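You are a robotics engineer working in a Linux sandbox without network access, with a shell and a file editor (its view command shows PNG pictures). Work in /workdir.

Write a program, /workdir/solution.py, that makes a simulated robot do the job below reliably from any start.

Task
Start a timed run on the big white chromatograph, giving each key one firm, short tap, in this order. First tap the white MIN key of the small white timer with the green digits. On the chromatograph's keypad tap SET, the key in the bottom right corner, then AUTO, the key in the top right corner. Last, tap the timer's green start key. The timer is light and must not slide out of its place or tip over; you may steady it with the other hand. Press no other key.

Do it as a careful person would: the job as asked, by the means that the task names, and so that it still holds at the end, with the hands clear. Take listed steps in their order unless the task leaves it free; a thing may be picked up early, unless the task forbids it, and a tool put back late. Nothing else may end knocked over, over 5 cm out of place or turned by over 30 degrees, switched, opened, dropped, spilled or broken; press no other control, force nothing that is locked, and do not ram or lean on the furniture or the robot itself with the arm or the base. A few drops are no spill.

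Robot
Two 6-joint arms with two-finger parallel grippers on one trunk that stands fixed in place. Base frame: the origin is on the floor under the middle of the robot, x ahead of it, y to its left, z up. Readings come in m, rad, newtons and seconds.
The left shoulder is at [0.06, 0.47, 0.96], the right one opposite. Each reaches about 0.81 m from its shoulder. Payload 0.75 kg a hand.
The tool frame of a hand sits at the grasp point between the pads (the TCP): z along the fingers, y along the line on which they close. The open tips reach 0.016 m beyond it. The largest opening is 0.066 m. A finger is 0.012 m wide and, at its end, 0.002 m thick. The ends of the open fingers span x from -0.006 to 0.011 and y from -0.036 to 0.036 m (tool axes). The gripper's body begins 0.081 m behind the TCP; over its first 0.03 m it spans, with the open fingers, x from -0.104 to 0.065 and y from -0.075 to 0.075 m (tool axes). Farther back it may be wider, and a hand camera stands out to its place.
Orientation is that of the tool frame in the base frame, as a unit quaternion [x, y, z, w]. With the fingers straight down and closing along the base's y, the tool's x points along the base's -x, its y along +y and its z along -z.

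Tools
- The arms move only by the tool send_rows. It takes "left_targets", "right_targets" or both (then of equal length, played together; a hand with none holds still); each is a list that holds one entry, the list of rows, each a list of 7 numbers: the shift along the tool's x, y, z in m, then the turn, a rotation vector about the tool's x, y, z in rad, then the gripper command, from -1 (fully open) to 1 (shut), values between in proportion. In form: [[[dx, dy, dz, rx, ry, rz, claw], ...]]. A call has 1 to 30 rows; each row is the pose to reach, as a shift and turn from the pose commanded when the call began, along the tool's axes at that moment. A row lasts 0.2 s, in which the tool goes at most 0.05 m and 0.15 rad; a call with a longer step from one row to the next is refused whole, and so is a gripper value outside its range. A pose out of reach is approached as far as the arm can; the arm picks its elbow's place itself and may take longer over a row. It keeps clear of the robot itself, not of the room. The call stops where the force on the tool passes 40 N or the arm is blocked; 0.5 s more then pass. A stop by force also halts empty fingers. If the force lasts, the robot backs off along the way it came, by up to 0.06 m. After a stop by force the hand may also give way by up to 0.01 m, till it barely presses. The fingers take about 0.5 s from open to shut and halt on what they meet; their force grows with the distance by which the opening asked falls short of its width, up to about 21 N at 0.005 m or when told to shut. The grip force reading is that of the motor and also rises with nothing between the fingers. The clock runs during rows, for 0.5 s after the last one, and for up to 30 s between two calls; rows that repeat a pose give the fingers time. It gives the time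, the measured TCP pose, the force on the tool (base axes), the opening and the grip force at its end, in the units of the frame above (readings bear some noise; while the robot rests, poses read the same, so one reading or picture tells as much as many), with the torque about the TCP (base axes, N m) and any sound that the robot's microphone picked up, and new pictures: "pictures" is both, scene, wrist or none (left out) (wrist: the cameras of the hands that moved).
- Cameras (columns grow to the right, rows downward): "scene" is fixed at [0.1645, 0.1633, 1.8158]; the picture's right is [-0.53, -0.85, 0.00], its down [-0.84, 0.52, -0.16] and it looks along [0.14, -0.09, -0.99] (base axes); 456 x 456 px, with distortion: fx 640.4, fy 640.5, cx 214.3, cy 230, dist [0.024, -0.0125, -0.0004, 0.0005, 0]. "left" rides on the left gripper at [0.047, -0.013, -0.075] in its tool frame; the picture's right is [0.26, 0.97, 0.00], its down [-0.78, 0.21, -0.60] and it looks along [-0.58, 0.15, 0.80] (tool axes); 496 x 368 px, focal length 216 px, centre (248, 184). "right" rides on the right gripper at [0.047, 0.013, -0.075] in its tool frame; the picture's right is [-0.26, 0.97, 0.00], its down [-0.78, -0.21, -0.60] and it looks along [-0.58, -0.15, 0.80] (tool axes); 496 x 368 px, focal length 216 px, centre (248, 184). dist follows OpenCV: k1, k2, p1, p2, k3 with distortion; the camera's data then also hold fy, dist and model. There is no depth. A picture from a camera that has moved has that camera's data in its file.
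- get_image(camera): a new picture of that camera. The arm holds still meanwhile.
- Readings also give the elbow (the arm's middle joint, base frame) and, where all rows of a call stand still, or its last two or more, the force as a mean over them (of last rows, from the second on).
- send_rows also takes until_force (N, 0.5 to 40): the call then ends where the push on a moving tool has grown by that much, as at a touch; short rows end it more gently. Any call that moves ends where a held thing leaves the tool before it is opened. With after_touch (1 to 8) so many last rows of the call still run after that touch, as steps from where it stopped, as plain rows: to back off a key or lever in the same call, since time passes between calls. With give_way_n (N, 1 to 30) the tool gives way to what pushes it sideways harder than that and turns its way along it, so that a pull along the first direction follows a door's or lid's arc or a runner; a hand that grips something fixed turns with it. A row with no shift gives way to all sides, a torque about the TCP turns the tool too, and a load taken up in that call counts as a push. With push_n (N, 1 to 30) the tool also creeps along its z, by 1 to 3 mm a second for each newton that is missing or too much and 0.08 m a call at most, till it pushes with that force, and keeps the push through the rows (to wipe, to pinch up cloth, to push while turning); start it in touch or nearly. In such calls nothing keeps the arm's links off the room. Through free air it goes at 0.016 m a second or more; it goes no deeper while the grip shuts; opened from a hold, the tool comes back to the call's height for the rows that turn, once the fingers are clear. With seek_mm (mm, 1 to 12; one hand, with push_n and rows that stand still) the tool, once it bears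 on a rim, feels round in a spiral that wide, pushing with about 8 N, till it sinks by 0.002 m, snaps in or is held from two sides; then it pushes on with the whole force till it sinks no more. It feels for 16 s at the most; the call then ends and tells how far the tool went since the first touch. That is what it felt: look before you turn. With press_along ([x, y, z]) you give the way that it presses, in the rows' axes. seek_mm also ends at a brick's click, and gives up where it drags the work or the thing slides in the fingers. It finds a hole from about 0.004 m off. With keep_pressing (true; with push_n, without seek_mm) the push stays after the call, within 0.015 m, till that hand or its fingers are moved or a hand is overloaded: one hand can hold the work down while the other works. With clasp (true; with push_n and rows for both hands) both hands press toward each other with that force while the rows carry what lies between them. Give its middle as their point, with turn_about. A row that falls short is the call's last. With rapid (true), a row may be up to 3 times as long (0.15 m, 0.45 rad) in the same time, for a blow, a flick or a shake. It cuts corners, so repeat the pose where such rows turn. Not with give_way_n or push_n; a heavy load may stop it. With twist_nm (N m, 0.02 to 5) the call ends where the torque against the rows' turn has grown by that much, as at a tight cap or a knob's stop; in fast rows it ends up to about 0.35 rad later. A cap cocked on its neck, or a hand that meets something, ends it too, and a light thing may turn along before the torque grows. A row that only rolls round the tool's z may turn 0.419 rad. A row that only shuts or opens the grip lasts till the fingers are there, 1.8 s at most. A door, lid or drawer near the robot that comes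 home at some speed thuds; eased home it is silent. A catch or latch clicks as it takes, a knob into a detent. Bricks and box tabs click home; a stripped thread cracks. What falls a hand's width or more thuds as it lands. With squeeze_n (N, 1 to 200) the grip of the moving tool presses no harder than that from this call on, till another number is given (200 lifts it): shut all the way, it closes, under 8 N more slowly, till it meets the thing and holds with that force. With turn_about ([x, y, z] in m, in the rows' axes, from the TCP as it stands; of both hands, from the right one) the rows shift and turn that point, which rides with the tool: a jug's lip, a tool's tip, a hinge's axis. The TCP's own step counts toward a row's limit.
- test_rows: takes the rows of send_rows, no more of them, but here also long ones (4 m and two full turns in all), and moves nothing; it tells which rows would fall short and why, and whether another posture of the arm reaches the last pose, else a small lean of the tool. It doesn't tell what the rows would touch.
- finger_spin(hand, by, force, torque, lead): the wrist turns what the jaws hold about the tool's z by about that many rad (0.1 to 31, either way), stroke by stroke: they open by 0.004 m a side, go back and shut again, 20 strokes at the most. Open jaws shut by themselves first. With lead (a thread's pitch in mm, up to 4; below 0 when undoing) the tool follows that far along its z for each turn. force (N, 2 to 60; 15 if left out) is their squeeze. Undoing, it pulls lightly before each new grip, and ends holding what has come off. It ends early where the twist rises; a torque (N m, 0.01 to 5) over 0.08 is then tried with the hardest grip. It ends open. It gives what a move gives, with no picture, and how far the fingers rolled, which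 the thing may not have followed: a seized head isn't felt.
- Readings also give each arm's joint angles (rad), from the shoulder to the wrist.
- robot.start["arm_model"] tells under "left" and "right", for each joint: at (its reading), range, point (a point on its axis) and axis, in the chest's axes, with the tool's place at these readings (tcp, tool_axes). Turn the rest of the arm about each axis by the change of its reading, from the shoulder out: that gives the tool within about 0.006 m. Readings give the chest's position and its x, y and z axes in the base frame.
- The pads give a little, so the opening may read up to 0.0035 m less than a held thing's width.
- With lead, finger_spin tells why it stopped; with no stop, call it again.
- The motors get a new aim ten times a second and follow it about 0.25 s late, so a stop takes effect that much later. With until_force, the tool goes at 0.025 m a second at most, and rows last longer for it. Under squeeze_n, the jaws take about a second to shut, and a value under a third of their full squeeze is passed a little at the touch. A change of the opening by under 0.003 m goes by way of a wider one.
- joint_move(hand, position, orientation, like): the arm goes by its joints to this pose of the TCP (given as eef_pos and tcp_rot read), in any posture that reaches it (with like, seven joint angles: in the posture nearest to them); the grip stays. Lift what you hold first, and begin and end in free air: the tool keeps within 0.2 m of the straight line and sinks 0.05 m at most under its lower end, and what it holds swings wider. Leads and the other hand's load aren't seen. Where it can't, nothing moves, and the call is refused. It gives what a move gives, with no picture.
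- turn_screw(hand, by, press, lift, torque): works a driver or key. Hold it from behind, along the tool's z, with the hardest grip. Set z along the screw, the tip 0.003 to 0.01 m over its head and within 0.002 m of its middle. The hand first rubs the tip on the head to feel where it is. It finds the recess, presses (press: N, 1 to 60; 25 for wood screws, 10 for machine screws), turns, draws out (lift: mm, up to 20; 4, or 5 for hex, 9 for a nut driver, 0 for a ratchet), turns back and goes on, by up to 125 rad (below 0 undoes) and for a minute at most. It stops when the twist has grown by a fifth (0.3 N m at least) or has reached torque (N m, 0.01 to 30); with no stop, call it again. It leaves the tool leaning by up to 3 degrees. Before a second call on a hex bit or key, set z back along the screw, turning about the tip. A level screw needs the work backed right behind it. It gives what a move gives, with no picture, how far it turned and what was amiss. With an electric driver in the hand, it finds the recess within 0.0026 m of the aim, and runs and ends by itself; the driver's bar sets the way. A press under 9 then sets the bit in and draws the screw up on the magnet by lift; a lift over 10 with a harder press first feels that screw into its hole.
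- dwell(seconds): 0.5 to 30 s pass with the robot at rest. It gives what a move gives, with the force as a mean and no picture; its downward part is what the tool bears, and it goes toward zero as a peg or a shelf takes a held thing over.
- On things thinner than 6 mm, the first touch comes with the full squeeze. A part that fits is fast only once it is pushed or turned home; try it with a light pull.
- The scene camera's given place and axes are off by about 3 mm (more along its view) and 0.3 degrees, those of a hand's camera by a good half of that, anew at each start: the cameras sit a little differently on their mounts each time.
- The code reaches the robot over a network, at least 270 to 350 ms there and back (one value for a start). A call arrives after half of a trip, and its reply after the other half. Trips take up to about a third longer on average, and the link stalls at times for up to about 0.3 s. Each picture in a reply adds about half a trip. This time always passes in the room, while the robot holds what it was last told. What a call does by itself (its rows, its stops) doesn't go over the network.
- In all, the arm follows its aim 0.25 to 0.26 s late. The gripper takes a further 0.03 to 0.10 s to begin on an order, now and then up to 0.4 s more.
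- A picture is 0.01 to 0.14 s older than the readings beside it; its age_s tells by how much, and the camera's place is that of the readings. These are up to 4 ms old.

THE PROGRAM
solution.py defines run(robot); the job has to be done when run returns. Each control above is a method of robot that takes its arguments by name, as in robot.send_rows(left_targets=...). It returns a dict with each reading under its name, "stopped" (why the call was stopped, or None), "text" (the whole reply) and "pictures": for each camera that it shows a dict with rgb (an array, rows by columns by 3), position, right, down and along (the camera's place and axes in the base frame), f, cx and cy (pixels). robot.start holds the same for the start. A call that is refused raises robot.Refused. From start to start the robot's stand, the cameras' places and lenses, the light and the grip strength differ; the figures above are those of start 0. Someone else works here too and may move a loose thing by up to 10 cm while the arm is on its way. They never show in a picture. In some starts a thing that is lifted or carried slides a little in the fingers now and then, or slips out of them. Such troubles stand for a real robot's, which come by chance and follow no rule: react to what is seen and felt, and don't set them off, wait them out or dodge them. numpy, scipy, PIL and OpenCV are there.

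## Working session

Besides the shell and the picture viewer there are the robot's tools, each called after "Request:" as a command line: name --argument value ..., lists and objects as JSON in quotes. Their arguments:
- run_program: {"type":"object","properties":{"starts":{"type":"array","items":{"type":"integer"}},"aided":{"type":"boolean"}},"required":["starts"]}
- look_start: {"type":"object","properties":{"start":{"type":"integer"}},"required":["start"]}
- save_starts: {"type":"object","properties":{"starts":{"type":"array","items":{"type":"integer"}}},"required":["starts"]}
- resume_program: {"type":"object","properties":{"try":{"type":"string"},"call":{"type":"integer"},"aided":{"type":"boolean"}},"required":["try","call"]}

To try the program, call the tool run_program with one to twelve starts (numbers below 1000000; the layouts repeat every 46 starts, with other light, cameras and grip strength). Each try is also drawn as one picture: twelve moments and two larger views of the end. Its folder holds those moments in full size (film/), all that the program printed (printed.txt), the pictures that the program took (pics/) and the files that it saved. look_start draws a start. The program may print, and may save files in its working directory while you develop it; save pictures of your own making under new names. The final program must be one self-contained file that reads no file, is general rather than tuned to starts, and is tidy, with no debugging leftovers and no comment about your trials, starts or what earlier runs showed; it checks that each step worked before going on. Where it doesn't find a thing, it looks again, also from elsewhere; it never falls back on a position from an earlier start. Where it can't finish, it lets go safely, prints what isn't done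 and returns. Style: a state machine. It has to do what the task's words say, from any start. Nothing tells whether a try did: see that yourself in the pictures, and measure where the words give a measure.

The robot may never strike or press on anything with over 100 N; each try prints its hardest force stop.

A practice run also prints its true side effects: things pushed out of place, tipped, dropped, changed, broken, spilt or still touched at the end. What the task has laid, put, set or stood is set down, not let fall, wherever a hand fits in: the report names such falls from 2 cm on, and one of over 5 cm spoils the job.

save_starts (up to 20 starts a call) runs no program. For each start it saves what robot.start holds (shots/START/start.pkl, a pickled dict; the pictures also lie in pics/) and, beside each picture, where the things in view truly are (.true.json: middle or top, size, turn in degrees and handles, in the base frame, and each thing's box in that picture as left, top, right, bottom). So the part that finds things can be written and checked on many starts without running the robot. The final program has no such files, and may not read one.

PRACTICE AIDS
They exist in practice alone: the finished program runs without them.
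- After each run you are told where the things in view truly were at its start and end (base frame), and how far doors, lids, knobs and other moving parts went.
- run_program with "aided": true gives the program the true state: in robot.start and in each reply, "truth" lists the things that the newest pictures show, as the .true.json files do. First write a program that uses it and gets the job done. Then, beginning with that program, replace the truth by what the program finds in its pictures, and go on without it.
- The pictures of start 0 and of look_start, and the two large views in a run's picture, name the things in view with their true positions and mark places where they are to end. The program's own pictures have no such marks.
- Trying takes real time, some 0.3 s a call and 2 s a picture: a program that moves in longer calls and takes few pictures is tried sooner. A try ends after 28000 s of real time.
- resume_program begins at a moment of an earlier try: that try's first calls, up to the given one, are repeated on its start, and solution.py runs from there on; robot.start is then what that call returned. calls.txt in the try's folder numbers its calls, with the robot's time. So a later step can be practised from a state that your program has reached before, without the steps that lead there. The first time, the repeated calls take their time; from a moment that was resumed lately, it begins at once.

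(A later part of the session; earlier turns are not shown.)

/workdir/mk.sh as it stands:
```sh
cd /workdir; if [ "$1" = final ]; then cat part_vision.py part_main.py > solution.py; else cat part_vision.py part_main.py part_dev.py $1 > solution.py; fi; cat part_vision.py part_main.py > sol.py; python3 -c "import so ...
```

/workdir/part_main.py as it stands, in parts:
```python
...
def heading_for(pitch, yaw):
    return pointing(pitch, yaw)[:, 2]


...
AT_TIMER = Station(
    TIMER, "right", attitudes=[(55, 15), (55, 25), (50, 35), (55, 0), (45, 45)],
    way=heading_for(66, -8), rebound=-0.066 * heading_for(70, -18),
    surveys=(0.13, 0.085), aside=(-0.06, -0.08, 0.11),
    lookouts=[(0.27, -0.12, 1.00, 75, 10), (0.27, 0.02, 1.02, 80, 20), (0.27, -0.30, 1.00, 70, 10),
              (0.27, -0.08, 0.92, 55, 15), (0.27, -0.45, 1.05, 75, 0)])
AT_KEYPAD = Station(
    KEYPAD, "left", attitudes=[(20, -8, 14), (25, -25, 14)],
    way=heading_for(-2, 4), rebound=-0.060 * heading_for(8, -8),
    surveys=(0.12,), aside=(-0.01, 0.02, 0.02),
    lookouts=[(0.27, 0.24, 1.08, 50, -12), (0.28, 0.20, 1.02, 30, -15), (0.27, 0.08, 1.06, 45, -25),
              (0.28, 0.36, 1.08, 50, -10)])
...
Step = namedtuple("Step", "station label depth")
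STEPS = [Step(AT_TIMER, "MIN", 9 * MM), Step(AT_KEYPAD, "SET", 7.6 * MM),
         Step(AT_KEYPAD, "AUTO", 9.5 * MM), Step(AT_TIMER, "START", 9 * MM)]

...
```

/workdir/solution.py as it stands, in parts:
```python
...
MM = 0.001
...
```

```bash
cd /workdir && cat part_vision.py; cat mont.py
```

```text
"""Start a timed run: tap MIN on the timer, SET and AUTO on the chromatograph, then the timer's START.

The joint readings place a fingertip only to a centimetre or two, so every tap is aimed with the
hand's own camera: the camera's seat is measured from the fingers in its picture, and the key's
place from the printed labels around it. The timer's digits, or the keypad's click, tell that a tap took.
"""
from collections import namedtuple
from copy import copy
from enum import Enum
from itertools import product

import cv2
import numpy as np
from scipy.ndimage import map_coordinates
from scipy.optimize import least_squares, minimize
from scipy.spatial.transform import Rotation

MM = 0.001
DEG = np.pi / 180
UP = np.array([0.0, 0.0, 1.0])
MIRROR = np.array([1, -1, 1])
OPEN, SHUT = -1, 1

TIP = MM * np.array([-1.5, 0, 16.5])  # the edge of the shut fingers that meets a key, in tool axes
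APPROACH = [(0.070, 0.025), (0.030, 0.009), (0.012, 0.004)]  # distances from a key to look at, with tolerances
PRESS_STEP = 6.5 * MM  # the fingertip's way in the row that presses a key
DEEPER = 1.5 * MM  # added to a tap after one that didn't take
FREE_GAP = 0.035  # the distance from a panel at which the fingers may open
MOST_TAPS = 4
MOST_TROUBLES = 6
NEAR_TRUNK = 0.27
ENOUGH_EASE = 0.05
LONGEST_ROW = 0.049
POSES_A_CALL = 26

# How far friction keeps each joint behind its command (rad); the shoulder's lag grows with the outreach.
JOINT_LAG = np.array([0.003, 0, 0.006, 0.003, 0.003, 0])
JOINT_LAG_PER_M = np.array([0, 0.030, 0, 0, 0, 0])

# One shut finger in tool axes: the edges that outline its end, and convex parts that cover it.
FINGER_EDGES = MM * np.array([[[11.34, 9.40, 1.52], [8.10, 3.60, 16.52]],
                              [[8.10, 0.00, 16.52], [-1.20, 0.00, 16.54]],
                              [[-1.20, 0.00, 16.54], [-6.67, 1.50, 1.54]]])
FINGER_PARTS = [
    MM * np.array([[8, 0, 16.5], [8, 3.6, 16.5], [-1.5, 0, 16.5], *product((21, -23), (0, 27), (-43,))]),
    MM * np.array([[20 + 8 * np.cos(a), y, -50 + 8 * np.sin(a)]
                   for a in np.arange(0, 360, 30) * DEG for y in (1, 26.5)]),
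    MM * np.array(list(product((22, -23), (-3, 29), (-50, -80))))]


class Trouble(Exception):
    """The present step cannot go on as it is."""


# ---------------------------------------------------------------- geometry

def turn(vector):
    return Rotation.from_rotvec(vector).as_matrix()


def turn_vector(matrix):
    return Rotation.from_matrix(matrix).as_rotvec()


def squared_up(axes):
    return turn(turn_vector(axes))


def unit(vector):
    return vector / np.linalg.norm(vector, axis=-1, keepdims=True)


def sample(image, pixels):
    return map_coordinates(image, [pixels[..., 1], pixels[..., 0]], order=1, mode="nearest")


class Pose(namedtuple("Pose", "at axes")):
    """A frame: its origin, and its axes as columns."""

    def place(self, points):
        return np.asarray(points) @ self.axes.T + self.at

    def local(self, points):
        return (points - self.at) @ self.axes

    def carry(self, pose):
        return Pose(self.place(pose.at), self.axes @ pose.axes)

    def holding(self, pose):
        """The inverse of `carry`: that pose in this frame."""
        return Pose(self.local(pose.at), self.axes.T @ pose.axes)

    def way_to(self, pose):
        return pose.at - self.at, turn_vector(pose.axes @ self.axes.T)

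    def moved(self, shift=(0, 0, 0), by=(0, 0, 0), about=None):
        about = self.at if about is None else about
        rotation = turn(by)
        return Pose(about + rotation @ (self.at - about) + shift, rotation @ self.axes)


# ---------------------------------------------------------------- what the two front panels look like

Mark = namedtuple("Mark", "x y width height depth", defaults=(0,))
DIGIT_PLACES = [Mark(x, -20, 8, 14) for x in (-15, -6.75, 6.75, 15)]
MINUTES, SECONDS = DIGIT_PLACES[1::2]


class Face:
    """A drawing of a front panel, in mm. Its frame has x to the right, y down and z into the keys.

    `tint` is 1 where the panel shows its telltale colour, whose range of hues is `hues`.
    `blobs` are the patches of that colour (x, y, width) by which the panel is first spotted.
    `marks` are the patches by which the panel is tracked.
    """

    SCALE = 4  # pixels to a mm

    def __init__(self, name, box, tone, slope, hues):
        self.name, self.box, self.hues = name, box, hues
        self.level_axes = turn([0, slope, 0]) @ np.array([[0, 0, 1], [-1, 0, 0], [0, -1, 0]])
        self.drawing = np.full(((box[3] - box[1]) * self.SCALE, (box[2] - box[0]) * self.SCALE), tone, np.float32)
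        self.tint = np.zeros_like(self.drawing)
        self.keys = {}
        self.blobs = [(0, 0, 27)]
        self.marks = []

    def window(self, x, y, width, height):
        left, right, top, bottom = (round(v * self.SCALE) for v in (
            x - width / 2 - self.box[0], x + width / 2 - self.box[0],
            y - height / 2 - self.box[1], y + height / 2 - self.box[1]))
        return np.s_[top:bottom, left:right]

    def stamp(self, ink, x, y, width, height, tone):
        left, top, columns, rows = cv2.boundingRect(ink)
        part = self.drawing[self.window(x, y, width, height)]
        cover = cv2.resize(ink[top:top + rows, left:left + columns], part.shape[::-1], interpolation=cv2.INTER_AREA)
        part += (tone - part) * cover / 255

    def add_key(self, label, x, y, size, tone, label_size, label_tone, mark_size):
        coloured = label_tone > tone
        self.drawing[self.window(x, y, *size)] = tone
        self.tint[self.window(x, y, *size)] = coloured
        self.stamp(lettering(label, bold=coloured), x, y, *label_size, label_tone)
        self.keys[label] = MM * np.array([x, y, 0])
        self.marks.append(Mark(x, y, *mark_size))

    def upright(self, at, heading):
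        return Pose(at, turn(UP * heading) @ self.level_axes)


def lettering(text, bold):
    stroke = 20 if bold else 14
    ink = cv2.putText(np.zeros((160, 100 * len(text) + 40), np.uint8), text, (20, 120),
                      cv2.FONT_HERSHEY_SIMPLEX, 4, 255, stroke)
    return cv2.line(ink, (40, 120), (86, 120), 255, stroke) if text == "1" else ink


def draw_timer(digit="0"):
    """The timer with this digit in all four places. The origin is the green key."""
    face = Face("timer", (-48, -34, 48, 12), 0.8, 37 * DEG, (45, 90))
    face.drawing[face.window(0, -20, 64, 18)] = 0.08
    face.tint[face.window(0, -20, 40, 13)] = 1
    face.blobs.append((0, -12, 42))  # from afar the green key and the digits run together
    for place in DIGIT_PLACES:
        face.stamp(lettering(digit, bold=True), place.x, place.y, 7.5, 11, 0.9)
    face.stamp(lettering(":", bold=True), 0, -19, 2.5, 8, 0.9)
    face.stamp(cv2.circle(np.zeros((64, 64), np.uint8), (32, 32), 30, 255, -1), 38.5, -24, 7, 7, 0.3)
    face.marks += [Mark(-31, -20, 12, 24), Mark(29, -20, 10, 24), Mark(38.5, -24, 11, 11)]
    face.add_key("MIN", -30, 0, (25, 13), 0.8, (16.5, 6.5), 0.2, (22, 10))
    face.add_key("START", 0, 0, (25.5, 13.5), 0.4, (20.5, 5), 1.0, (27, 15))
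    face.add_key("CLEAR", 30, 0, (25, 13), 0.8, (20, 4.5), 0.2, (22, 10))
    return face


def draw_keypad():
    """The origin is the right one of the two blue keys."""
    face = Face("keypad", (-84, -54, 84, 182), 0.55, 0.0, (90, 125))
    face.drawing[face.window(0, 61, 160, 230)] = 0.45
    face.marks += [Mark(x, 173, 14, 14, 2.5) for x in (-75, 75)]
    rows = ("START STOP AUTO", "HEAT COOL IGN", "7 8 9", "4 5 6", "1 2 3", "OFF 0 SET")
    label_sizes = {1: (5, 7), 3: (19, 7), 4: (22.5, 6), 5: (22.5, 5), "IGN": (16.5, 7)}
    for row, labels in enumerate(rows):
        for column, label in enumerate(labels.split()):
            tone, label_tone = (0.3, 0.8) if label in ("HEAT", "COOL") else (0.5, 0.2)
            face.add_key(label, 46 * (column - 1), 36 * (row - 1), (28, 14), tone,
                         label_sizes.get(label, label_sizes[len(label)]), label_tone,
                         (14 if len(label) == 1 else 25, 10))
    return face


TIMER = draw_timer()
KEYPAD = draw_keypad()


# ---------------------------------------------------------------- seeing

class View:
    """A picture with its camera. `clear` is 0 where fingers cover it."""

    def __init__(self, picture, pose=None):
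        self.rgb = np.ascontiguousarray(picture["rgb"], np.uint8)
        self.grey = cv2.GaussianBlur(cv2.cvtColor(self.rgb.astype(np.float32) / 255, cv2.COLOR_RGB2GRAY), (0, 0), 0.6)
        self.clear = np.ones_like(self.grey)
        axes = squared_up(np.column_stack([picture[k] for k in ("right", "down", "along")]))
        self.pose = pose or Pose(np.array(picture["position"]), axes)
        self.focal = np.array([picture["f"], picture.get("fy", picture["f"])])
        self.centre = np.array([picture["cx"], picture["cy"]]) - 0.5
        self.k1, self.k2 = picture.get("dist", (0, 0))[:2]

    def spread(self, flat):
        squared = np.minimum((flat ** 2).sum(-1, keepdims=True), 1)
        return 1 + self.k1 * squared + self.k2 * squared ** 2

    def project(self, points):
        seen = self.pose.local(points)
        flat = seen[..., :2] / np.maximum(seen[..., 2:], MM)
        return flat * self.spread(flat) * self.focal + self.centre

    def ray(self, pixel):
        flat = (pixel - self.centre) / self.focal
        return self.pose.axes @ np.append(flat / self.spread(flat), 1)

    def hide_fingers(self, tool, opening):
        for part, side in product(FINGER_PARTS, (1, MIRROR)):
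            outline = self.project(tool.place((part + [0, opening / 2, 0]) * side))
            cv2.fillConvexPoly(self.clear, cv2.convexHull(outline.round().astype(np.int32)), 0)
        self.clear = cv2.erode(self.clear, np.ones((5, 5), np.uint8))

    def flatten(self, pose, x, y, width, height, depth):
        """A part of a face as seen from straight ahead, at the drawings' scale, and where that is in sight."""
        xs, ys = (middle + (np.arange(round(size * Face.SCALE)) + 0.5) / Face.SCALE - size / 2
                  for middle, size in ((x, width), (y, height)))
        points = MM * np.stack(np.broadcast_arrays(xs, ys[:, None], depth), -1)
        pixels = self.project(pose.place(points)).astype(np.float32)
        return (cv2.remap(self.grey, pixels, None, cv2.INTER_CUBIC, borderMode=cv2.BORDER_REPLICATE),
                cv2.remap(self.clear, pixels, None, cv2.INTER_NEAREST))


def likeness(a, b, weight):
    """Weighted correlation along the last axis."""
    weight = weight / (weight.sum(-1, keepdims=True) + 1e-9)
    a, b = (v - (v * weight).sum(-1, keepdims=True) for v in (a, b))
    return (a * b * weight).sum(-1) / np.sqrt((a * a * weight).sum(-1) * (b * b * weight).sum(-1) + 1e-9)


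def spot(face, view, shoulder):
    """The rough pose of a face anywhere in a picture, within an arm's reach of `shoulder`, or None."""
    coloured = cv2.inRange(cv2.cvtColor(cv2.blur(view.rgb, (3, 3)), cv2.COLOR_RGB2HSV),
                           (face.hues[0], 35, 35), (face.hues[1], 255, 255)) * (view.clear > 0)
    _, _, stats, centres = cv2.connectedComponentsWithStats(coloured.astype(np.uint8))
    images = [cv2.GaussianBlur(image, (0, 0), 1) for image in (view.grey, coloured.astype(np.float32))]
    step = 3 * Face.SCALE
    grid = np.s_[step // 2:108 * Face.SCALE:step, step // 2::step]
    drawn = [cv2.GaussianBlur(image, (0, 0), step / 1.7)[grid].ravel() for image in (face.drawing, face.tint)]
    ys, xs = (v[grid].ravel() / Face.SCALE for v in np.indices(face.drawing.shape))
    points = MM * np.column_stack([xs + face.box[0], ys + face.box[1], 0 * xs])

    def score(placed):
        pixels = view.project(placed)
        inside = ((pixels >= 0) & (pixels < view.grey.shape[::-1])).all(-1)
        weight = sample(view.clear, pixels) * inside
        like = sum(likeness(sample(image, pixels), d, weight) for image, d in zip(images, drawn)) / 2
        return like * np.minimum(weight.mean(-1) / 0.6, 1) * np.minimum(weight @ drawn[1] / drawn[1].sum() / 0.8, 1)

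    guesses = []
    for blob, (x, y, width) in product(1 + np.argsort(-stats[1:, cv2.CC_STAT_AREA])[:30], face.blobs):
        distances = width * MM * view.focal[0] / stats[blob, 2:4].max() * np.geomspace(0.5, 1.7, 24)
        places = view.pose.at + view.ray(centres[blob]) * distances[distances > 0.08, None]
        places = places[np.linalg.norm(places - shoulder, axis=1) < 0.95]
        for heading in np.arange(-45, 46, 15) * DEG if len(places) else ():
            origins = face.upright(places, heading).place(-MM * np.array([x, y, 0]))
            scores = score(face.upright(origins[:, None], heading).place(points))
            guesses.append((scores.max(), face.upright(origins[scores.argmax()], heading)))

    best_score, best = 0.6, None
    for _, guess in sorted(guesses, key=lambda g: -g[0])[:3]:
        def posed(x, guess=guess):
            return guess.moved(view.pose.axes[:, :2] @ x[:2] * MM + (guess.at - view.pose.at) * x[2] / 100, x[3:] * DEG)

        fit = minimize(lambda x: x ** 2 @ [0, 0, 1e-4, 4e-4, 4e-4, 0] - score(posed(x).place(points)), np.zeros(6),
                       method="Nelder-Mead", options={"initial_simplex": 3 * np.eye(7, 6, -1), "maxfev": 200})
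        if -fit.fun > best_score:
            best_score, best = -fit.fun, posed(fit.x)
    return best


def match_mark(face, view, pose, mark, reach):
    """How like the drawing the picture is, for each shift of one mark by up to `reach` mm."""
    x, y, width, height, depth = mark
    image, clear = view.flatten(pose, x, y, width + 2 * reach, height + 2 * reach, depth)
    pixel = np.linalg.norm(pose.place(MM * np.array([x, y, 0])) - view.pose.at) / view.focal[0] / MM
    drawn = cv2.GaussianBlur(face.drawing[face.window(x, y, width, height)].copy(), (0, 0), 0.9 * pixel * Face.SCALE)
    drawn -= drawn.mean()
    image = (image - image.mean()) * clear
    ones = np.ones_like(drawn)
    area, si, sii, sd, sdd, sid = (cv2.matchTemplate(a, b, cv2.TM_CCORR) for a, b in (
        (clear, ones), (image, ones), (image ** 2, ones), (clear, drawn), (clear, drawn ** 2), (image, drawn)))
    area = np.maximum(area, 1)
    spread = (np.maximum(sii - si * si / area, 0) + 1e-5 * area) * np.maximum(sdd - sd * sd / area, 0)
    in_sight = [cv2.matchTemplate(clear, part, cv2.TM_CCORR) > 0.45 * part.sum()
                for part in (ones, *np.square(np.gradient(drawn)))]
    return (sid - si * sd / area) / np.sqrt(spread + 1e-9) * np.all(in_sight, axis=0)


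def peak(score, row, column, radius):
    """The best score near a cell, 0 where the mark is hidden there, and its place (column, row) to a part of a cell."""
    in_sight = score[row, column] != 0
    top, left = max(row - radius, 1), max(column - radius, 1)
    near = score[top:min(row + radius + 1, len(score) - 1), left:min(column + radius + 1, len(score) - 1)]
    row, column = np.add(np.unravel_index(near.argmax(), near.shape), (top, left))
    fine = [np.clip((after - before) / max(2 * (2 * middle - before - after), 1e-6), -0.5, 0.5)
            for before, middle, after in (score[row, column - 1:column + 2], score[row - 1:row + 2, column])]
    in_sight &= score[row - 1:row + 2, column - 1:column + 2].all()
    return score[row, column] * in_sight, np.array([column, row]) + fine


Fix = namedtuple("Fix", "pose marks score")


def track(face, view, guess, reach, sway):
    """Fit a face's pose to its marks, from a guess good to `reach` mm and `sway` rad. None if they don't fit."""
    pose = guess
    for reach in (reach, 4, 2):
        scores = [match_mark(face, view, pose, mark, reach) for mark in face.marks]
        slack = min(reach, 3) * Face.SCALE
        votes = sum(cv2.dilate(np.maximum(s, 0) ** 4, np.ones((slack + 1, slack + 1), np.uint8)) for s in scores)
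        cell = np.unravel_index(cv2.GaussianBlur(votes, (0, 0), 3).argmax(), votes.shape)
        peaks = [peak(s, *cell, slack) for s in scores]
        score = np.array([p[0] for p in peaks])
        good = score > 0.55
        if good.sum() < 2:
            return None
        points = MM * np.array([(mark.x, mark.y, mark.depth) for mark in face.marks])[good]
        shifts = MM * np.array([(*(p[1] / Face.SCALE - reach), 0) for p in peaks])[good]
        seen = view.project(pose.place(points + shifts))
        middle = guess.place(points.mean(0))
        noise = 0.1 + 0.12 * MM * view.focal[0] / np.linalg.norm(middle - view.pose.at)

        def posed(x):
            return guess.moved(x[:3] * MM, x[3:] * DEG, middle)

        def misfit(x):
            off = (view.project(posed(x).place(points)) - seen).ravel() / noise
            return np.concatenate([off / (1 + (off / 3) ** 2) ** 0.35, x[:3] / 30, x[3:] * DEG / sway])

        pose = posed(least_squares(misfit, np.zeros(6)).x)
    fitting = np.linalg.norm(view.project(pose.place(points)) - seen, axis=1) < 5 * noise
    if fitting.sum() < max(2, 0.6 * (score != 0).sum()):
        return None
    return Fix(pose, fitting.sum(), score[good][fitting].mean())


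def camera_seat(view, bright, tool, opening):
    """How the hand's camera sits in tool axes, from the outline of the open fingers in the image `bright`.

    None unless every edge of both fingers stands out from what lies behind it.
    """
    begin, end = FINGER_EDGES[:, None, 0], FINGER_EDGES[:, None, 1]
    points = begin + np.linspace(0.2, 0.8, 7)[:, None] * (end - begin) + [0, opening / 2, 0]
    step = 0.1 * (end - begin)
    ahead = tool.place(np.concatenate([points + step, (points - step) * MIRROR]).reshape(-1, 3))
    points = tool.place(np.concatenate([points, points * MIRROR]).reshape(-1, 3))
    outward = unit(view.project(ahead) - view.project(points))[:, ::-1] * [-1, 1]
    image = cv2.GaussianBlur(bright.astype(np.float32), (0, 0), 0.7) + 10

    shifts = MM * np.mgrid[-6:7, -6:7, -9:10].reshape(3, -1).T @ view.pose.axes.T
    pixels = view.project(points - shifts[:, None])
    contrast = np.log(sample(image, pixels + 2 * outward) / sample(image, pixels - 2 * outward))
    shift = shifts[np.tanh(contrast).sum(1).argmax()]

    pixels = view.project(points - shift)
    offsets = np.arange(-3, 3.01, 0.1)
    across = pixels + outward * offsets[:, None, None]
    rise = sample(image, across + 0.7 * outward) - sample(image, across - 0.7 * outward)
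    sharp = rise.max(0) > 8
    weight = np.maximum(rise - rise.max(0) / 2, 0) + 1e-9
    edge = pixels + outward * (offsets @ weight / weight.sum(0))[:, None]

    def seated(x):
        return view.pose.moved(x[:3] * MM, x[3:] * DEG)

    def misfit(x):
        return ((view.project(view.pose.place(seated(x).local(points))) - edge) * outward).sum(1)

    x = least_squares(lambda x: np.concatenate([misfit(x)[sharp] / 0.2, x[:3] / 3, x[3:] / 0.15]),
                      np.append(shift / MM, np.zeros(3)), loss="soft_l1").x
    fitting = (sharp & (np.abs(misfit(x)) < 0.6)).reshape(6, -1)
    if fitting.mean() < 0.8 or fitting.mean(1).min() < 0.4:
        return None
    return tool.holding(seated(x))


def read_digit(view, pose, place):
    """The digit that the timer shows in this place."""
    view = copy(view)
    view.grey = view.rgb[..., 0].astype(np.float32) / 255  # the digits' green glow doesn't show in red
    return max(range(10), key=lambda n: match_mark(draw_timer(str(n)), view, pose, place, 0.5).max())
import pickle,numpy as np,cv2,sys
def mont(ims,n,out):
    h=max(i.shape[0] for i in ims);w=max(i.shape[1] for i in ims)
    M=np.zeros((h*((len(ims)+n-1)//n),w*n,3),np.uint8)
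    for k,i in enumerate(ims):
        if i.ndim==2:i=np.dstack([i]*3)
        M[k//n*h:k//n*h+i.shape[0],k%n*w:k%n*w+i.shape[1]]=i
    cv2.imwrite(out,M[...,::-1])
if __name__=='__main__':
  for cam in ['scene','left','right']:
    ims=[pickle.load(open(f'shots/{s}/start.pkl','rb'))['pictures'][cam]['rgb'] for s in range(12)]
    mont(ims,4,f'tmp/m_{cam}.png')
```

```bash
cd /workdir && cp part_main.py part_main_v24.py && python3 - <<'E'
s=open('part_main.py').read()
s=s.replace('attitudes=[(55, 15), (55, 25), (50, 35), (55, 0), (45, 45)]','attitudes=[(50, 18, -4), (52, 25, -4), (50, 35), (55, 5), (45, 45)]')
s=s.replace('way=heading_for(-2, 4), rebound=-0.060 * heading_for(8, -8)','way=heading_for(2, 3), rebound=-0.060 * heading_for(10, -12)')
s=s.replace('''STEPS = [Step(AT_TIMER, "MIN", 9 * MM), Step(AT_KEYPAD, "SET", 7.6 * MM),
         Step(AT_KEYPAD, "AUTO", 9.5 * MM), Step(AT_TIMER, "START", 9 * MM)]''','''STEPS = [Step(AT_TIMER, "MIN", 9.6 * MM), Step(AT_KEYPAD, "SET", 7.5 * MM),
         Step(AT_KEYPAD, "AUTO", 9.5 * MM), Step(AT_TIMER, "START", 9.6 * MM)]''')
open('part_main.py','w').write(s)
E
diff part_main_v24.py part_main.py; sh mk.sh final; wc solution.py; ls; ls runs | tail -20
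```

```text
135c135
<     TIMER, "right", attitudes=[(55, 15), (55, 25), (50, 35), (55, 0), (45, 45)],
---
>     TIMER, "right", attitudes=[(50, 18, -4), (52, 25, -4), (50, 35), (55, 5), (45, 45)],
142c142
<     way=heading_for(-2, 4), rebound=-0.060 * heading_for(8, -8),
---
>     way=heading_for(2, 3), rebound=-0.060 * heading_for(10, -12),
149,150c149,150
< STEPS = [Step(AT_TIMER, "MIN", 9 * MM), Step(AT_KEYPAD, "SET", 7.6 * MM),
<          Step(AT_KEYPAD, "AUTO", 9.5 * MM), Step(AT_TIMER, "START", 9 * MM)]
---
> STEPS = [Step(AT_TIMER, "MIN", 9.6 * MM), Step(AT_KEYPAD, "SET", 7.5 * MM),
>          Step(AT_KEYPAD, "AUTO", 9.5 * MM), Step(AT_TIMER, "START", 9.6 * MM)]
  744  4125 35147 solution.py
dg.py
dg2.py
e1.py
e2.py
e3.py
exp_common.py
fcal.py
g1.py
g2.py
kin.py
mk.sh
mont.py
part_dev.py
part_main.py
part_main_v24.py
part_vision.py
pics
res.py
res12.py
res13.py
res2.py
res4.py
res7.py
res8.py
runs
shots
show.py
sol.py
sol_old.py
solution.py
start0
t1.py
t10.py
t11.py
t1b.py
t2.py
t3.py
t4.py
t5.py
t6.py
t7.py
t8.py
t9.py
tmp
tr.py
v.py
x1.py
x10.py
x11.py
x12.py
x13.py
x14.py
x2.py
x3.py
x4.py
x5.py
x6.py
x7.py
x8.py
x9.py
031_start106
032_start101
032_start106
033_start101
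033_start102
033_start106
034_start101
034_start102
035_start101
035_start105
035_start106
035_start107
035_start108
035_start109
036_start101
036_start102
036_start103
036_start110
036_start111
036_start112
```

Request:
run_program --starts '[301,302,303,304,305,306,307,308,309,310,311,312]'

```text
start 301: the program ran to its end; ended at 72 s after 30 calls; force stops 0; side effects: none; picture: runs/037_start301/film.png
truly, at the start (base frame, m): timer min key middle [0.501, -0.05, 0.738], slid to -0.0 (shut 0.0, open 0.002); set key on the white chromatograph middle [0.432, 0.138, 0.837], slid to -0.0 (shut 0.0, open 0.002); auto key on the white chromatograph middle [0.432, 0.138, 1.017], slid to -0.0 (shut 0.0, open 0.002); timer start key middle [0.501, -0.08, 0.738], slid to -0.0 (shut 0.0, open 0.002); stop key on the white chromatograph middle [0.432, 0.184, 1.017], slid to -0.0 (shut 0.0, open 0.002); start key on the white chromatograph middle [0.432, 0.23, 1.017], slid to -0.0 (shut 0.0, open 0.002); cool key on the white chromatograph middle [0.432, 0.184, 0.981], slid to -0.0 (shut 0.0, open 0.002); heat key on the white chromatograph middle [0.432, 0.23, 0.981], slid to -0.0 (shut 0.0, open 0.002); ignite key on the white chromatograph middle [0.432, 0.138, 0.981], slid to -0.0 (shut 0.0, open 0.002); eight key on the white chromatograph middle [0.432, 0.184, 0.945], slid to -0.0 (shut 0.0, open 0.002); seven key on the white chromatograph middle [0.432, 0.23, 0.945], slid to -0.0 (shut 0.0, open 0.002); nine key on the white chromatograph middle [0.432, 0.138, 0.945], slid to -0.0 (shut 0.0, open 0.002); wash vial middle [0.505, 0.15, 1.223], turned -91.0 degrees; five key on the white chromatograph middle [0.432, 0.184, 0.909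], slid to -0.0 (shut 0.0, open 0.002); four key on the white chromatograph middle [0.432, 0.23, 0.909], slid to -0.0 (shut 0.0, open 0.002); six key on the white chromatograph middle [0.432, 0.138, 0.909], slid to -0.0 (shut 0.0, open 0.002)
truly, at the end (base frame, m): timer min key middle [0.501, -0.05, 0.738], slid to -0.0 (shut 0.0, open 0.002); set key on the white chromatograph middle [0.432, 0.138, 0.837], slid to -0.0 (shut 0.0, open 0.002); auto key on the white chromatograph middle [0.432, 0.138, 1.017], slid to -0.0 (shut 0.0, open 0.002); timer start key middle [0.501, -0.08, 0.738], slid to -0.0 (shut 0.0, open 0.002); start key on the white chromatograph middle [0.432, 0.23, 1.017], slid to -0.0 (shut 0.0, open 0.002); stop key on the white chromatograph middle [0.432, 0.184, 1.017], slid to -0.0 (shut 0.0, open 0.002); heat key on the white chromatograph middle [0.432, 0.23, 0.981], slid to -0.0 (shut 0.0, open 0.002); cool key on the white chromatograph middle [0.432, 0.184, 0.981], slid to -0.0 (shut 0.0, open 0.002); seven key on the white chromatograph middle [0.432, 0.23, 0.945], slid to -0.0 (shut 0.0, open 0.002); eight key on the white chromatograph middle [0.432, 0.184, 0.945], slid to -0.0 (shut 0.0, open 0.002); ignite key on the white chromatograph middle [0.432, 0.138, 0.981], slid to -0.0 (shut 0.0, open 0.002); nine key on the white chromatograph middle [0.432, 0.138, 0.945], slid to -0.0 (shut 0.0, open 0.002); four key on the white chromatograph middle [0.432, 0.23, 0.909], slid to -0.0 (shut 0.0, open 0.002); five key on the white chromatograph middle [0.432, 0.184, 0.909], slid to -0.0 (shut 0.0, open 0.002); six key on the white chromatograph middle [0.432, 0.138, 0.909], slid to -0.0 (shut 0.0, open 0.002); one key on the white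 chromatograph middle [0.432, 0.23, 0.873], slid to -0.0 (shut 0.0, open 0.002)
truly, parts that move: timer min key slides from 0 (shut) to 2 (open) mm: -0 at the start, -0 to -0 on the way, -0 at the end; set key on the white chromatograph slides from 0 (shut) to 2 (open) mm: -0 at the start, -0 to -0 on the way, -0 at the end; auto key on the white chromatograph slides from 0 (shut) to 2 (open) mm: -0 at the start, -0 to -0 on the way, -0 at the end; timer start key slides from 0 (shut) to 2 (open) mm: -0 at the start, -0 to -0 on the way, -0 at the end; stop key on the white chromatograph slides from 0 (shut) to 2 (open) mm: -0 at the start, -0 to -0 on the way, -0 at the end; start key on the white chromatograph slides from 0 (shut) to 2 (open) mm: -0 at the start, -0 to -0 on the way, -0 at the end; cool key on the white chromatograph slides from 0 (shut) to 2 (open) mm: -0 at the start, -0 to -0 on the way, -0 at the end; heat key on the white chromatograph slides from 0 (shut) to 2 (open) mm: -0 at the start, -0 to -0 on the way, -0 at the end

start 302: the program ran to its end; ended at 71 s after 29 calls; force stops 0; side effects: none; picture: runs/037_start302/film.png
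truly, at the start (base frame, m): timer min key middle [0.501, -0.05, 0.738], slid to -0.0 (shut 0.0, open 0.002); set key on the white chromatograph middle [0.432, 0.138, 0.837], slid to -0.0 (shut 0.0, open 0.002); auto key on the white chromatograph middle [0.432, 0.138, 1.017], slid to -0.0 (shut 0.0, open 0.002); timer start key middle [0.501, -0.08, 0.738], slid to -0.0 (shut 0.0, open 0.002); stop key on the white chromatograph middle [0.432, 0.184, 1.017], slid to -0.0 (shut 0.0, open 0.002); start key on the white chromatograph middle [0.432, 0.23, 1.017], slid to -0.0 (shut 0.0, open 0.002); cool key on the white chromatograph middle [0.432, 0.184, 0.981], slid to -0.0 (shut 0.0, open 0.002); heat key on the white chromatograph middle [0.432, 0.23, 0.981], slid to -0.0 (shut 0.0, open 0.002); ignite key on the white chromatograph middle [0.432, 0.138, 0.981], slid to -0.0 (shut 0.0, open 0.002); eight key on the white chromatograph middle [0.432, 0.184, 0.945], slid to -0.0 (shut 0.0, open 0.002); seven key on the white chromatograph middle [0.432, 0.23, 0.945], slid to -0.0 (shut 0.0, open 0.002); nine key on the white chromatograph middle [0.432, 0.138, 0.945], slid to -0.0 (shut 0.0, open 0.002); five key on the white chromatograph middle [0.432, 0.184, 0.909], slid to -0.0 (shut 0.0, open 0.002); four key on the white chromatograph middle [0.432, 0.23, 0.909], slid to -0.0 (shut 0.0, open 0.002); six key on the white chromatograph middle [0.432, 0.138, 0.909], slid to -0.0 (shut 0.0, open 0.002); sampler carousel middle [0.54, 0.185, 1.214], turned to 0.0 degrees (shut 0.0, open 360.0)
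truly, at the end (base frame, m): timer min key middle [0.503, -0.049, 0.738], slid to -0.0 (shut 0.0, open 0.002); set key on the white chromatograph middle [0.432, 0.138, 0.837], slid to -0.0 (shut 0.0, open 0.002); auto key on the white chromatograph middle [0.432, 0.138, 1.017], slid to -0.0 (shut 0.0, open 0.002); timer start key middle [0.502, -0.079, 0.738], slid to -0.0 (shut 0.0, open 0.002); stop key on the white chromatograph middle [0.432, 0.184, 1.017], slid to -0.0 (shut 0.0, open 0.002); start key on the white chromatograph middle [0.432, 0.23, 1.017], slid to -0.0 (shut 0.0, open 0.002); cool key on the white chromatograph middle [0.432, 0.184, 0.981], slid to -0.0 (shut 0.0, open 0.002); heat key on the white chromatograph middle [0.432, 0.23, 0.981], slid to -0.0 (shut 0.0, open 0.002); eight key on the white chromatograph middle [0.432, 0.184, 0.945], slid to -0.0 (shut 0.0, open 0.002); seven key on the white chromatograph middle [0.432, 0.23, 0.945], slid to -0.0 (shut 0.0, open 0.002); ignite key on the white chromatograph middle [0.432, 0.138, 0.981], slid to -0.0 (shut 0.0, open 0.002); nine key on the white chromatograph middle [0.432, 0.138, 0.945], slid to -0.0 (shut 0.0, open 0.002); five key on the white chromatograph middle [0.432, 0.184, 0.909], slid to -0.0 (shut 0.0, open 0.002); four key on the white chromatograph middle [0.432, 0.23, 0.909], slid to -0.0 (shut 0.0, open 0.002); six key on the white chromatograph middle [0.432, 0.138, 0.909], slid to -0.0 (shut 0.0, open 0.002); two key on the white chromatograph middle [0.432, 0.184, 0.873], slid to -0.0 (shut 0.0, open 0.002)
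truly, parts that move: timer min key slides from 0 (shut) to 2 (open) mm: -0 at the start, -0 to -0 on the way, -0 at the end; set key on the white chromatograph slides from 0 (shut) to 2 (open) mm: -0 at the start, -0 to -0 on the way, -0 at the end; auto key on the white chromatograph slides from 0 (shut) to 2 (open) mm: -0 at the start, -0 to -0 on the way, -0 at the end; timer start key slides from 0 (shut) to 2 (open) mm: -0 at the start, -0 to -0 on the way, -0 at the end; stop key on the white chromatograph slides from 0 (shut) to 2 (open) mm: -0 at the start, -0 to -0 on the way, -0 at the end; start key on the white chromatograph slides from 0 (shut) to 2 (open) mm: -0 at the start, -0 to -0 on the way, -0 at the end; cool key on the white chromatograph slides from 0 (shut) to 2 (open) mm: -0 at the start, -0 to -0 on the way, -0 at the end; heat key on the white chromatograph slides from 0 (shut) to 2 (open) mm: -0 at the start, -0 to -0 on the way, -0 at the end

start 303: the program ran to its end; ended at 74 s after 30 calls; force stops 1, the hardest at 40 N; side effects: none; picture: runs/037_start303/film.png
truly, at the start (base frame, m): timer min key middle [0.501, -0.05, 0.738], slid to -0.0 (shut 0.0, open 0.002); set key on the white chromatograph middle [0.432, 0.138, 0.837], slid to -0.0 (shut 0.0, open 0.002); auto key on the white chromatograph middle [0.432, 0.138, 1.017], slid to -0.0 (shut 0.0, open 0.002); timer start key middle [0.501, -0.08, 0.738], slid to -0.0 (shut 0.0, open 0.002); stop key on the white chromatograph middle [0.432, 0.184, 1.017], slid to -0.0 (shut 0.0, open 0.002); start key on the white chromatograph middle [0.432, 0.23, 1.017], slid to -0.0 (shut 0.0, open 0.002); wash vial middle [0.505, 0.15, 1.223],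 turned -91.0 degrees; cool key on the white chromatograph middle [0.432, 0.184, 0.981], slid to -0.0 (shut 0.0, open 0.002); ignite key on the white chromatograph middle [0.432, 0.138, 0.981], slid to -0.0 (shut 0.0, open 0.002); heat key on the white chromatograph middle [0.432, 0.23, 0.981], slid to -0.0 (shut 0.0, open 0.002); sampler carousel middle [0.54, 0.185, 1.214], turned to 0.0 degrees (shut 0.0, open 360.0); eight key on the white chromatograph middle [0.432, 0.184, 0.945], slid to -0.0 (shut 0.0, open 0.002); nine key on the white chromatograph middle [0.432, 0.138, 0.945], slid to -0.0 (shut 0.0, open 0.002); seven key on the white chromatograph middle [0.432, 0.23, 0.945], slid to -0.0 (shut 0.0, open 0.002); five key on the white chromatograph middle [0.432, 0.184, 0.909], slid to -0.0 (shut 0.0, open 0.002); six key on the white chromatograph middle [0.432, 0.138, 0.909], slid to -0.0 (shut 0.0, open 0.002)
truly, at the end (base frame, m): timer min key middle [0.503, -0.049, 0.738], slid to -0.0 (shut 0.0, open 0.002); set key on the white chromatograph middle [0.432, 0.138, 0.837], slid to -0.0 (shut 0.0, open 0.002); auto key on the white chromatograph middle [0.432, 0.138, 1.017], slid to -0.0 (shut 0.0, open 0.002); timer start key middle [0.502, -0.079, 0.738], slid to -0.0 (shut 0.0, open 0.002); stop key on the white chromatograph middle [0.432, 0.184, 1.017], slid to -0.0 (shut 0.0, open 0.002); cool key on the white chromatograph middle [0.432, 0.184, 0.981], slid to -0.0 (shut 0.0, open 0.002); start key on the white chromatograph middle [0.432, 0.23, 1.017], slid to -0.0 (shut 0.0, open 0.002); heat key on the white chromatograph middle [0.432, 0.23, 0.981], slid to -0.0 (shut 0.0, open 0.002); ignite key on the white chromatograph middle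 [0.432, 0.138, 0.981], slid to -0.0 (shut 0.0, open 0.002); eight key on the white chromatograph middle [0.432, 0.184, 0.945], slid to -0.0 (shut 0.0, open 0.002); seven key on the white chromatograph middle [0.432, 0.23, 0.945], slid to -0.0 (shut 0.0, open 0.002); nine key on the white chromatograph middle [0.432, 0.138, 0.945], slid to -0.0 (shut 0.0, open 0.002); five key on the white chromatograph middle [0.432, 0.184, 0.909], slid to -0.0 (shut 0.0, open 0.002); four key on the white chromatograph middle [0.432, 0.23, 0.909], slid to -0.0 (shut 0.0, open 0.002); six key on the white chromatograph middle [0.432, 0.138, 0.909], slid to -0.0 (shut 0.0, open 0.002); two key on the white chromatograph middle [0.432, 0.184, 0.873], slid to -0.0 (shut 0.0, open 0.002)
truly, parts that move: timer min key slides from 0 (shut) to 2 (open) mm: -0 at the start, -0 to -0 on the way, -0 at the end; set key on the white chromatograph slides from 0 (shut) to 2 (open) mm: -0 at the start, -0 to -0 on the way, -0 at the end; auto key on the white chromatograph slides from 0 (shut) to 2 (open) mm: -0 at the start, -0 to 0.9 on the way, -0 at the end; timer start key slides from 0 (shut) to 2 (open) mm: -0 at the start, -0 to -0 on the way, -0 at the end; stop key on the white chromatograph slides from 0 (shut) to 2 (open) mm: -0 at the start, -0 to -0 on the way, -0 at the end; start key on the white chromatograph slides from 0 (shut) to 2 (open) mm: -0 at the start, -0 to -0 on the way, -0 at the end; cool key on the white chromatograph slides from 0 (shut) to 2 (open) mm: -0 at the start, -0 to -0 on the way, -0 at the end; ignite key on the white chromatograph slides from 0 (shut) to 2 (open) mm: -0 at the start, -0 to -0 on the way, -0 at the end

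start 304: the program ran to its end; ended at 82 s after 34 calls; force stops 0; side effects: none; picture: runs/037_start304/film.png
truly, at the start (base frame, m): timer min key middle [0.501, -0.05, 0.738], slid to -0.0 (shut 0.0, open 0.002); set key on the white chromatograph middle [0.432, 0.138, 0.837], slid to -0.0 (shut 0.0, open 0.002); auto key on the white chromatograph middle [0.432, 0.138, 1.017], slid to -0.0 (shut 0.0, open 0.002); timer start key middle [0.501, -0.08, 0.738], slid to -0.0 (shut 0.0, open 0.002); stop key on the white chromatograph middle [0.432, 0.184, 1.017], slid to -0.0 (shut 0.0, open 0.002); start key on the white chromatograph middle [0.432, 0.23, 1.017], slid to -0.0 (shut 0.0, open 0.002); cool key on the white chromatograph middle [0.432, 0.184, 0.981], slid to -0.0 (shut 0.0, open 0.002); ignite key on the white chromatograph middle [0.432, 0.138, 0.981], slid to -0.0 (shut 0.0, open 0.002); heat key on the white chromatograph middle [0.432, 0.23, 0.981], slid to -0.0 (shut 0.0, open 0.002); eight key on the white chromatograph middle [0.432, 0.184, 0.945], slid to -0.0 (shut 0.0, open 0.002); nine key on the white chromatograph middle [0.432, 0.138, 0.945], slid to -0.0 (shut 0.0, open 0.002); seven key on the white chromatograph middle [0.432, 0.23, 0.945], slid to -0.0 (shut 0.0, open 0.002); wash vial middle [0.505, 0.15, 1.223], turned -91.0 degrees; five key on the white chromatograph middle [0.432, 0.184, 0.909], slid to -0.0 (shut 0.0, open 0.002); six key on the white chromatograph middle [0.432, 0.138, 0.909], slid to -0.0 (shut 0.0, open 0.002); sampler carousel middle [0.54, 0.185, 1.214], turned to 0.0 degrees (shut 0.0, open 360.0)
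truly, at the end (base frame, m): timer min key middle [0.502, -0.049, 0.738], slid to -0.0 (shut 0.0, open 0.002); set key on the white chromatograph middle [0.432, 0.138, 0.837], slid to -0.0 (shut 0.0, open 0.002); auto key on the white chromatograph middle [0.432, 0.138, 1.017], slid to -0.0 (shut 0.0, open 0.002); timer start key middle [0.502, -0.079, 0.738], slid to -0.0 (shut 0.0, open 0.002); stop key on the white chromatograph middle [0.432, 0.184, 1.017], slid to -0.0 (shut 0.0, open 0.002); start key on the white chromatograph middle [0.432, 0.23, 1.017], slid to -0.0 (shut 0.0, open 0.002); cool key on the white chromatograph middle [0.432, 0.184, 0.981], slid to -0.0 (shut 0.0, open 0.002); heat key on the white chromatograph middle [0.432, 0.23, 0.981], slid to -0.0 (shut 0.0, open 0.002); eight key on the white chromatograph middle [0.432, 0.184, 0.945], slid to -0.0 (shut 0.0, open 0.002); seven key on the white chromatograph middle [0.432, 0.23, 0.945], slid to -0.0 (shut 0.0, open 0.002); ignite key on the white chromatograph middle [0.432, 0.138, 0.981], slid to -0.0 (shut 0.0, open 0.002); nine key on the white chromatograph middle [0.432, 0.138, 0.945], slid to -0.0 (shut 0.0, open 0.002); five key on the white chromatograph middle [0.432, 0.184, 0.909], slid to -0.0 (shut 0.0, open 0.002); four key on the white chromatograph middle [0.432, 0.23, 0.909], slid to -0.0 (shut 0.0, open 0.002); six key on the white chromatograph middle [0.432, 0.138, 0.909], slid to -0.0 (shut 0.0, open 0.002); two key on the white chromatograph middle [0.432, 0.184, 0.873], slid to -0.0 (shut 0.0, open 0.002)
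truly, parts that move: timer min key slides from 0 (shut) to 2 (open) mm: -0 at the start, -0 to -0 on the way, -0 at the end; set key on the white chromatograph slides from 0 (shut) to 2 (open) mm: -0 at the start, -0 to -0 on the way, -0 at the end; auto key on the white chromatograph slides from 0 (shut) to 2 (open) mm: -0 at the start, -0 to -0 on the way, -0 at the end; timer start key slides from 0 (shut) to 2 (open) mm: -0 at the start, -0 to -0 on the way, -0 at the end; stop key on the white chromatograph slides from 0 (shut) to 2 (open) mm: -0 at the start, -0 to -0 on the way, -0 at the end; start key on the white chromatograph slides from 0 (shut) to 2 (open) mm: -0 at the start, -0 to -0 on the way, -0 at the end; cool key on the white chromatograph slides from 0 (shut) to 2 (open) mm: -0 at the start, -0 to -0 on the way, -0 at the end; ignite key on the white chromatograph slides from 0 (shut) to 2 (open) mm: -0 at the start, -0 to -0 on the way, -0 at the end

start 305: the program ran to its end; ended at 71 s after 29 calls; force stops 0; side effects: none; picture: runs/037_start305/film.png
truly, at the start (base frame, m): timer min key middle [0.501, -0.05, 0.738], slid to -0.0 (shut 0.0, open 0.002); set key on the white chromatograph middle [0.432, 0.138, 0.837], slid to -0.0 (shut 0.0, open 0.002); auto key on the white chromatograph middle [0.432, 0.138, 1.017], slid to -0.0 (shut 0.0, open 0.002); timer start key middle [0.501, -0.08, 0.738], slid to -0.0 (shut 0.0, open 0.002); start key on the white chromatograph middle [0.432, 0.23, 1.017], slid to -0.0 (shut 0.0, open 0.002); stop key on the white chromatograph middle [0.432, 0.184, 1.017], slid to -0.0 (shut 0.0, open 0.002); heat key on the white chromatograph middle [0.432, 0.23,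 0.981], slid to -0.0 (shut 0.0, open 0.002); cool key on the white chromatograph middle [0.432, 0.184, 0.981], slid to -0.0 (shut 0.0, open 0.002); ignite key on the white chromatograph middle [0.432, 0.138, 0.981], slid to -0.0 (shut 0.0, open 0.002); seven key on the white chromatograph middle [0.432, 0.23, 0.945], slid to -0.0 (shut 0.0, open 0.002); eight key on the white chromatograph middle [0.432, 0.184, 0.945], slid to -0.0 (shut 0.0, open 0.002); nine key on the white chromatograph middle [0.432, 0.138, 0.945], slid to -0.0 (shut 0.0, open 0.002); four key on the white chromatograph middle [0.432, 0.23, 0.909], slid to -0.0 (shut 0.0, open 0.002); five key on the white chromatograph middle [0.432, 0.184, 0.909], slid to -0.0 (shut 0.0, open 0.002); six key on the white chromatograph middle [0.432, 0.138, 0.909], slid to -0.0 (shut 0.0, open 0.002); sampler carousel middle [0.54, 0.185, 1.214], turned to 0.0 degrees (shut 0.0, open 360.0)
truly, at the end (base frame, m): timer min key middle [0.502, -0.049, 0.738], slid to -0.0 (shut 0.0, open 0.002); set key on the white chromatograph middle [0.432, 0.138, 0.837], slid to -0.0 (shut 0.0, open 0.002); auto key on the white chromatograph middle [0.432, 0.138, 1.017], slid to -0.0 (shut 0.0, open 0.002); timer start key middle [0.502, -0.079, 0.738], slid to -0.0 (shut 0.0, open 0.002); stop key on the white chromatograph middle [0.432, 0.184, 1.017], slid to -0.0 (shut 0.0, open 0.002); start key on the white chromatograph middle [0.432, 0.23, 1.017], slid to -0.0 (shut 0.0, open 0.002); cool key on the white chromatograph middle [0.432, 0.184, 0.981], slid to -0.0 (shut 0.0, open 0.002); heat key on the white chromatograph middle [0.432, 0.23, 0.981], slid to -0.0 (shut 0.0, open 0.002); eight key on the white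 chromatograph middle [0.432, 0.184, 0.945], slid to -0.0 (shut 0.0, open 0.002); seven key on the white chromatograph middle [0.432, 0.23, 0.945], slid to -0.0 (shut 0.0, open 0.002); ignite key on the white chromatograph middle [0.432, 0.138, 0.981], slid to -0.0 (shut 0.0, open 0.002); nine key on the white chromatograph middle [0.432, 0.138, 0.945], slid to -0.0 (shut 0.0, open 0.002); five key on the white chromatograph middle [0.432, 0.184, 0.909], slid to -0.0 (shut 0.0, open 0.002); four key on the white chromatograph middle [0.432, 0.23, 0.909], slid to -0.0 (shut 0.0, open 0.002); six key on the white chromatograph middle [0.432, 0.138, 0.909], slid to -0.0 (shut 0.0, open 0.002); two key on the white chromatograph middle [0.432, 0.184, 0.873], slid to -0.0 (shut 0.0, open 0.002)
truly, parts that move: timer min key slides from 0 (shut) to 2 (open) mm: -0 at the start, -0 to -0 on the way, -0 at the end; set key on the white chromatograph slides from 0 (shut) to 2 (open) mm: -0 at the start, -0 to -0 on the way, -0 at the end; auto key on the white chromatograph slides from 0 (shut) to 2 (open) mm: -0 at the start, -0 to -0 on the way, -0 at the end; timer start key slides from 0 (shut) to 2 (open) mm: -0 at the start, -0 to -0 on the way, -0 at the end; start key on the white chromatograph slides from 0 (shut) to 2 (open) mm: -0 at the start, -0 to -0 on the way, -0 at the end; stop key on the white chromatograph slides from 0 (shut) to 2 (open) mm: -0 at the start, -0 to -0 on the way, -0 at the end; heat key on the white chromatograph slides from 0 (shut) to 2 (open) mm: -0 at the start, -0 to -0 on the way, -0 at the end; cool key on the white chromatograph slides from 0 (shut) to 2 (open) mm: -0 at the start, -0 to -0 on the way, -0 at the end

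start 306: the program ran to its end; ended at 72 s after 29 calls; force stops 0; side effects: none; picture: runs/037_start306/film.png
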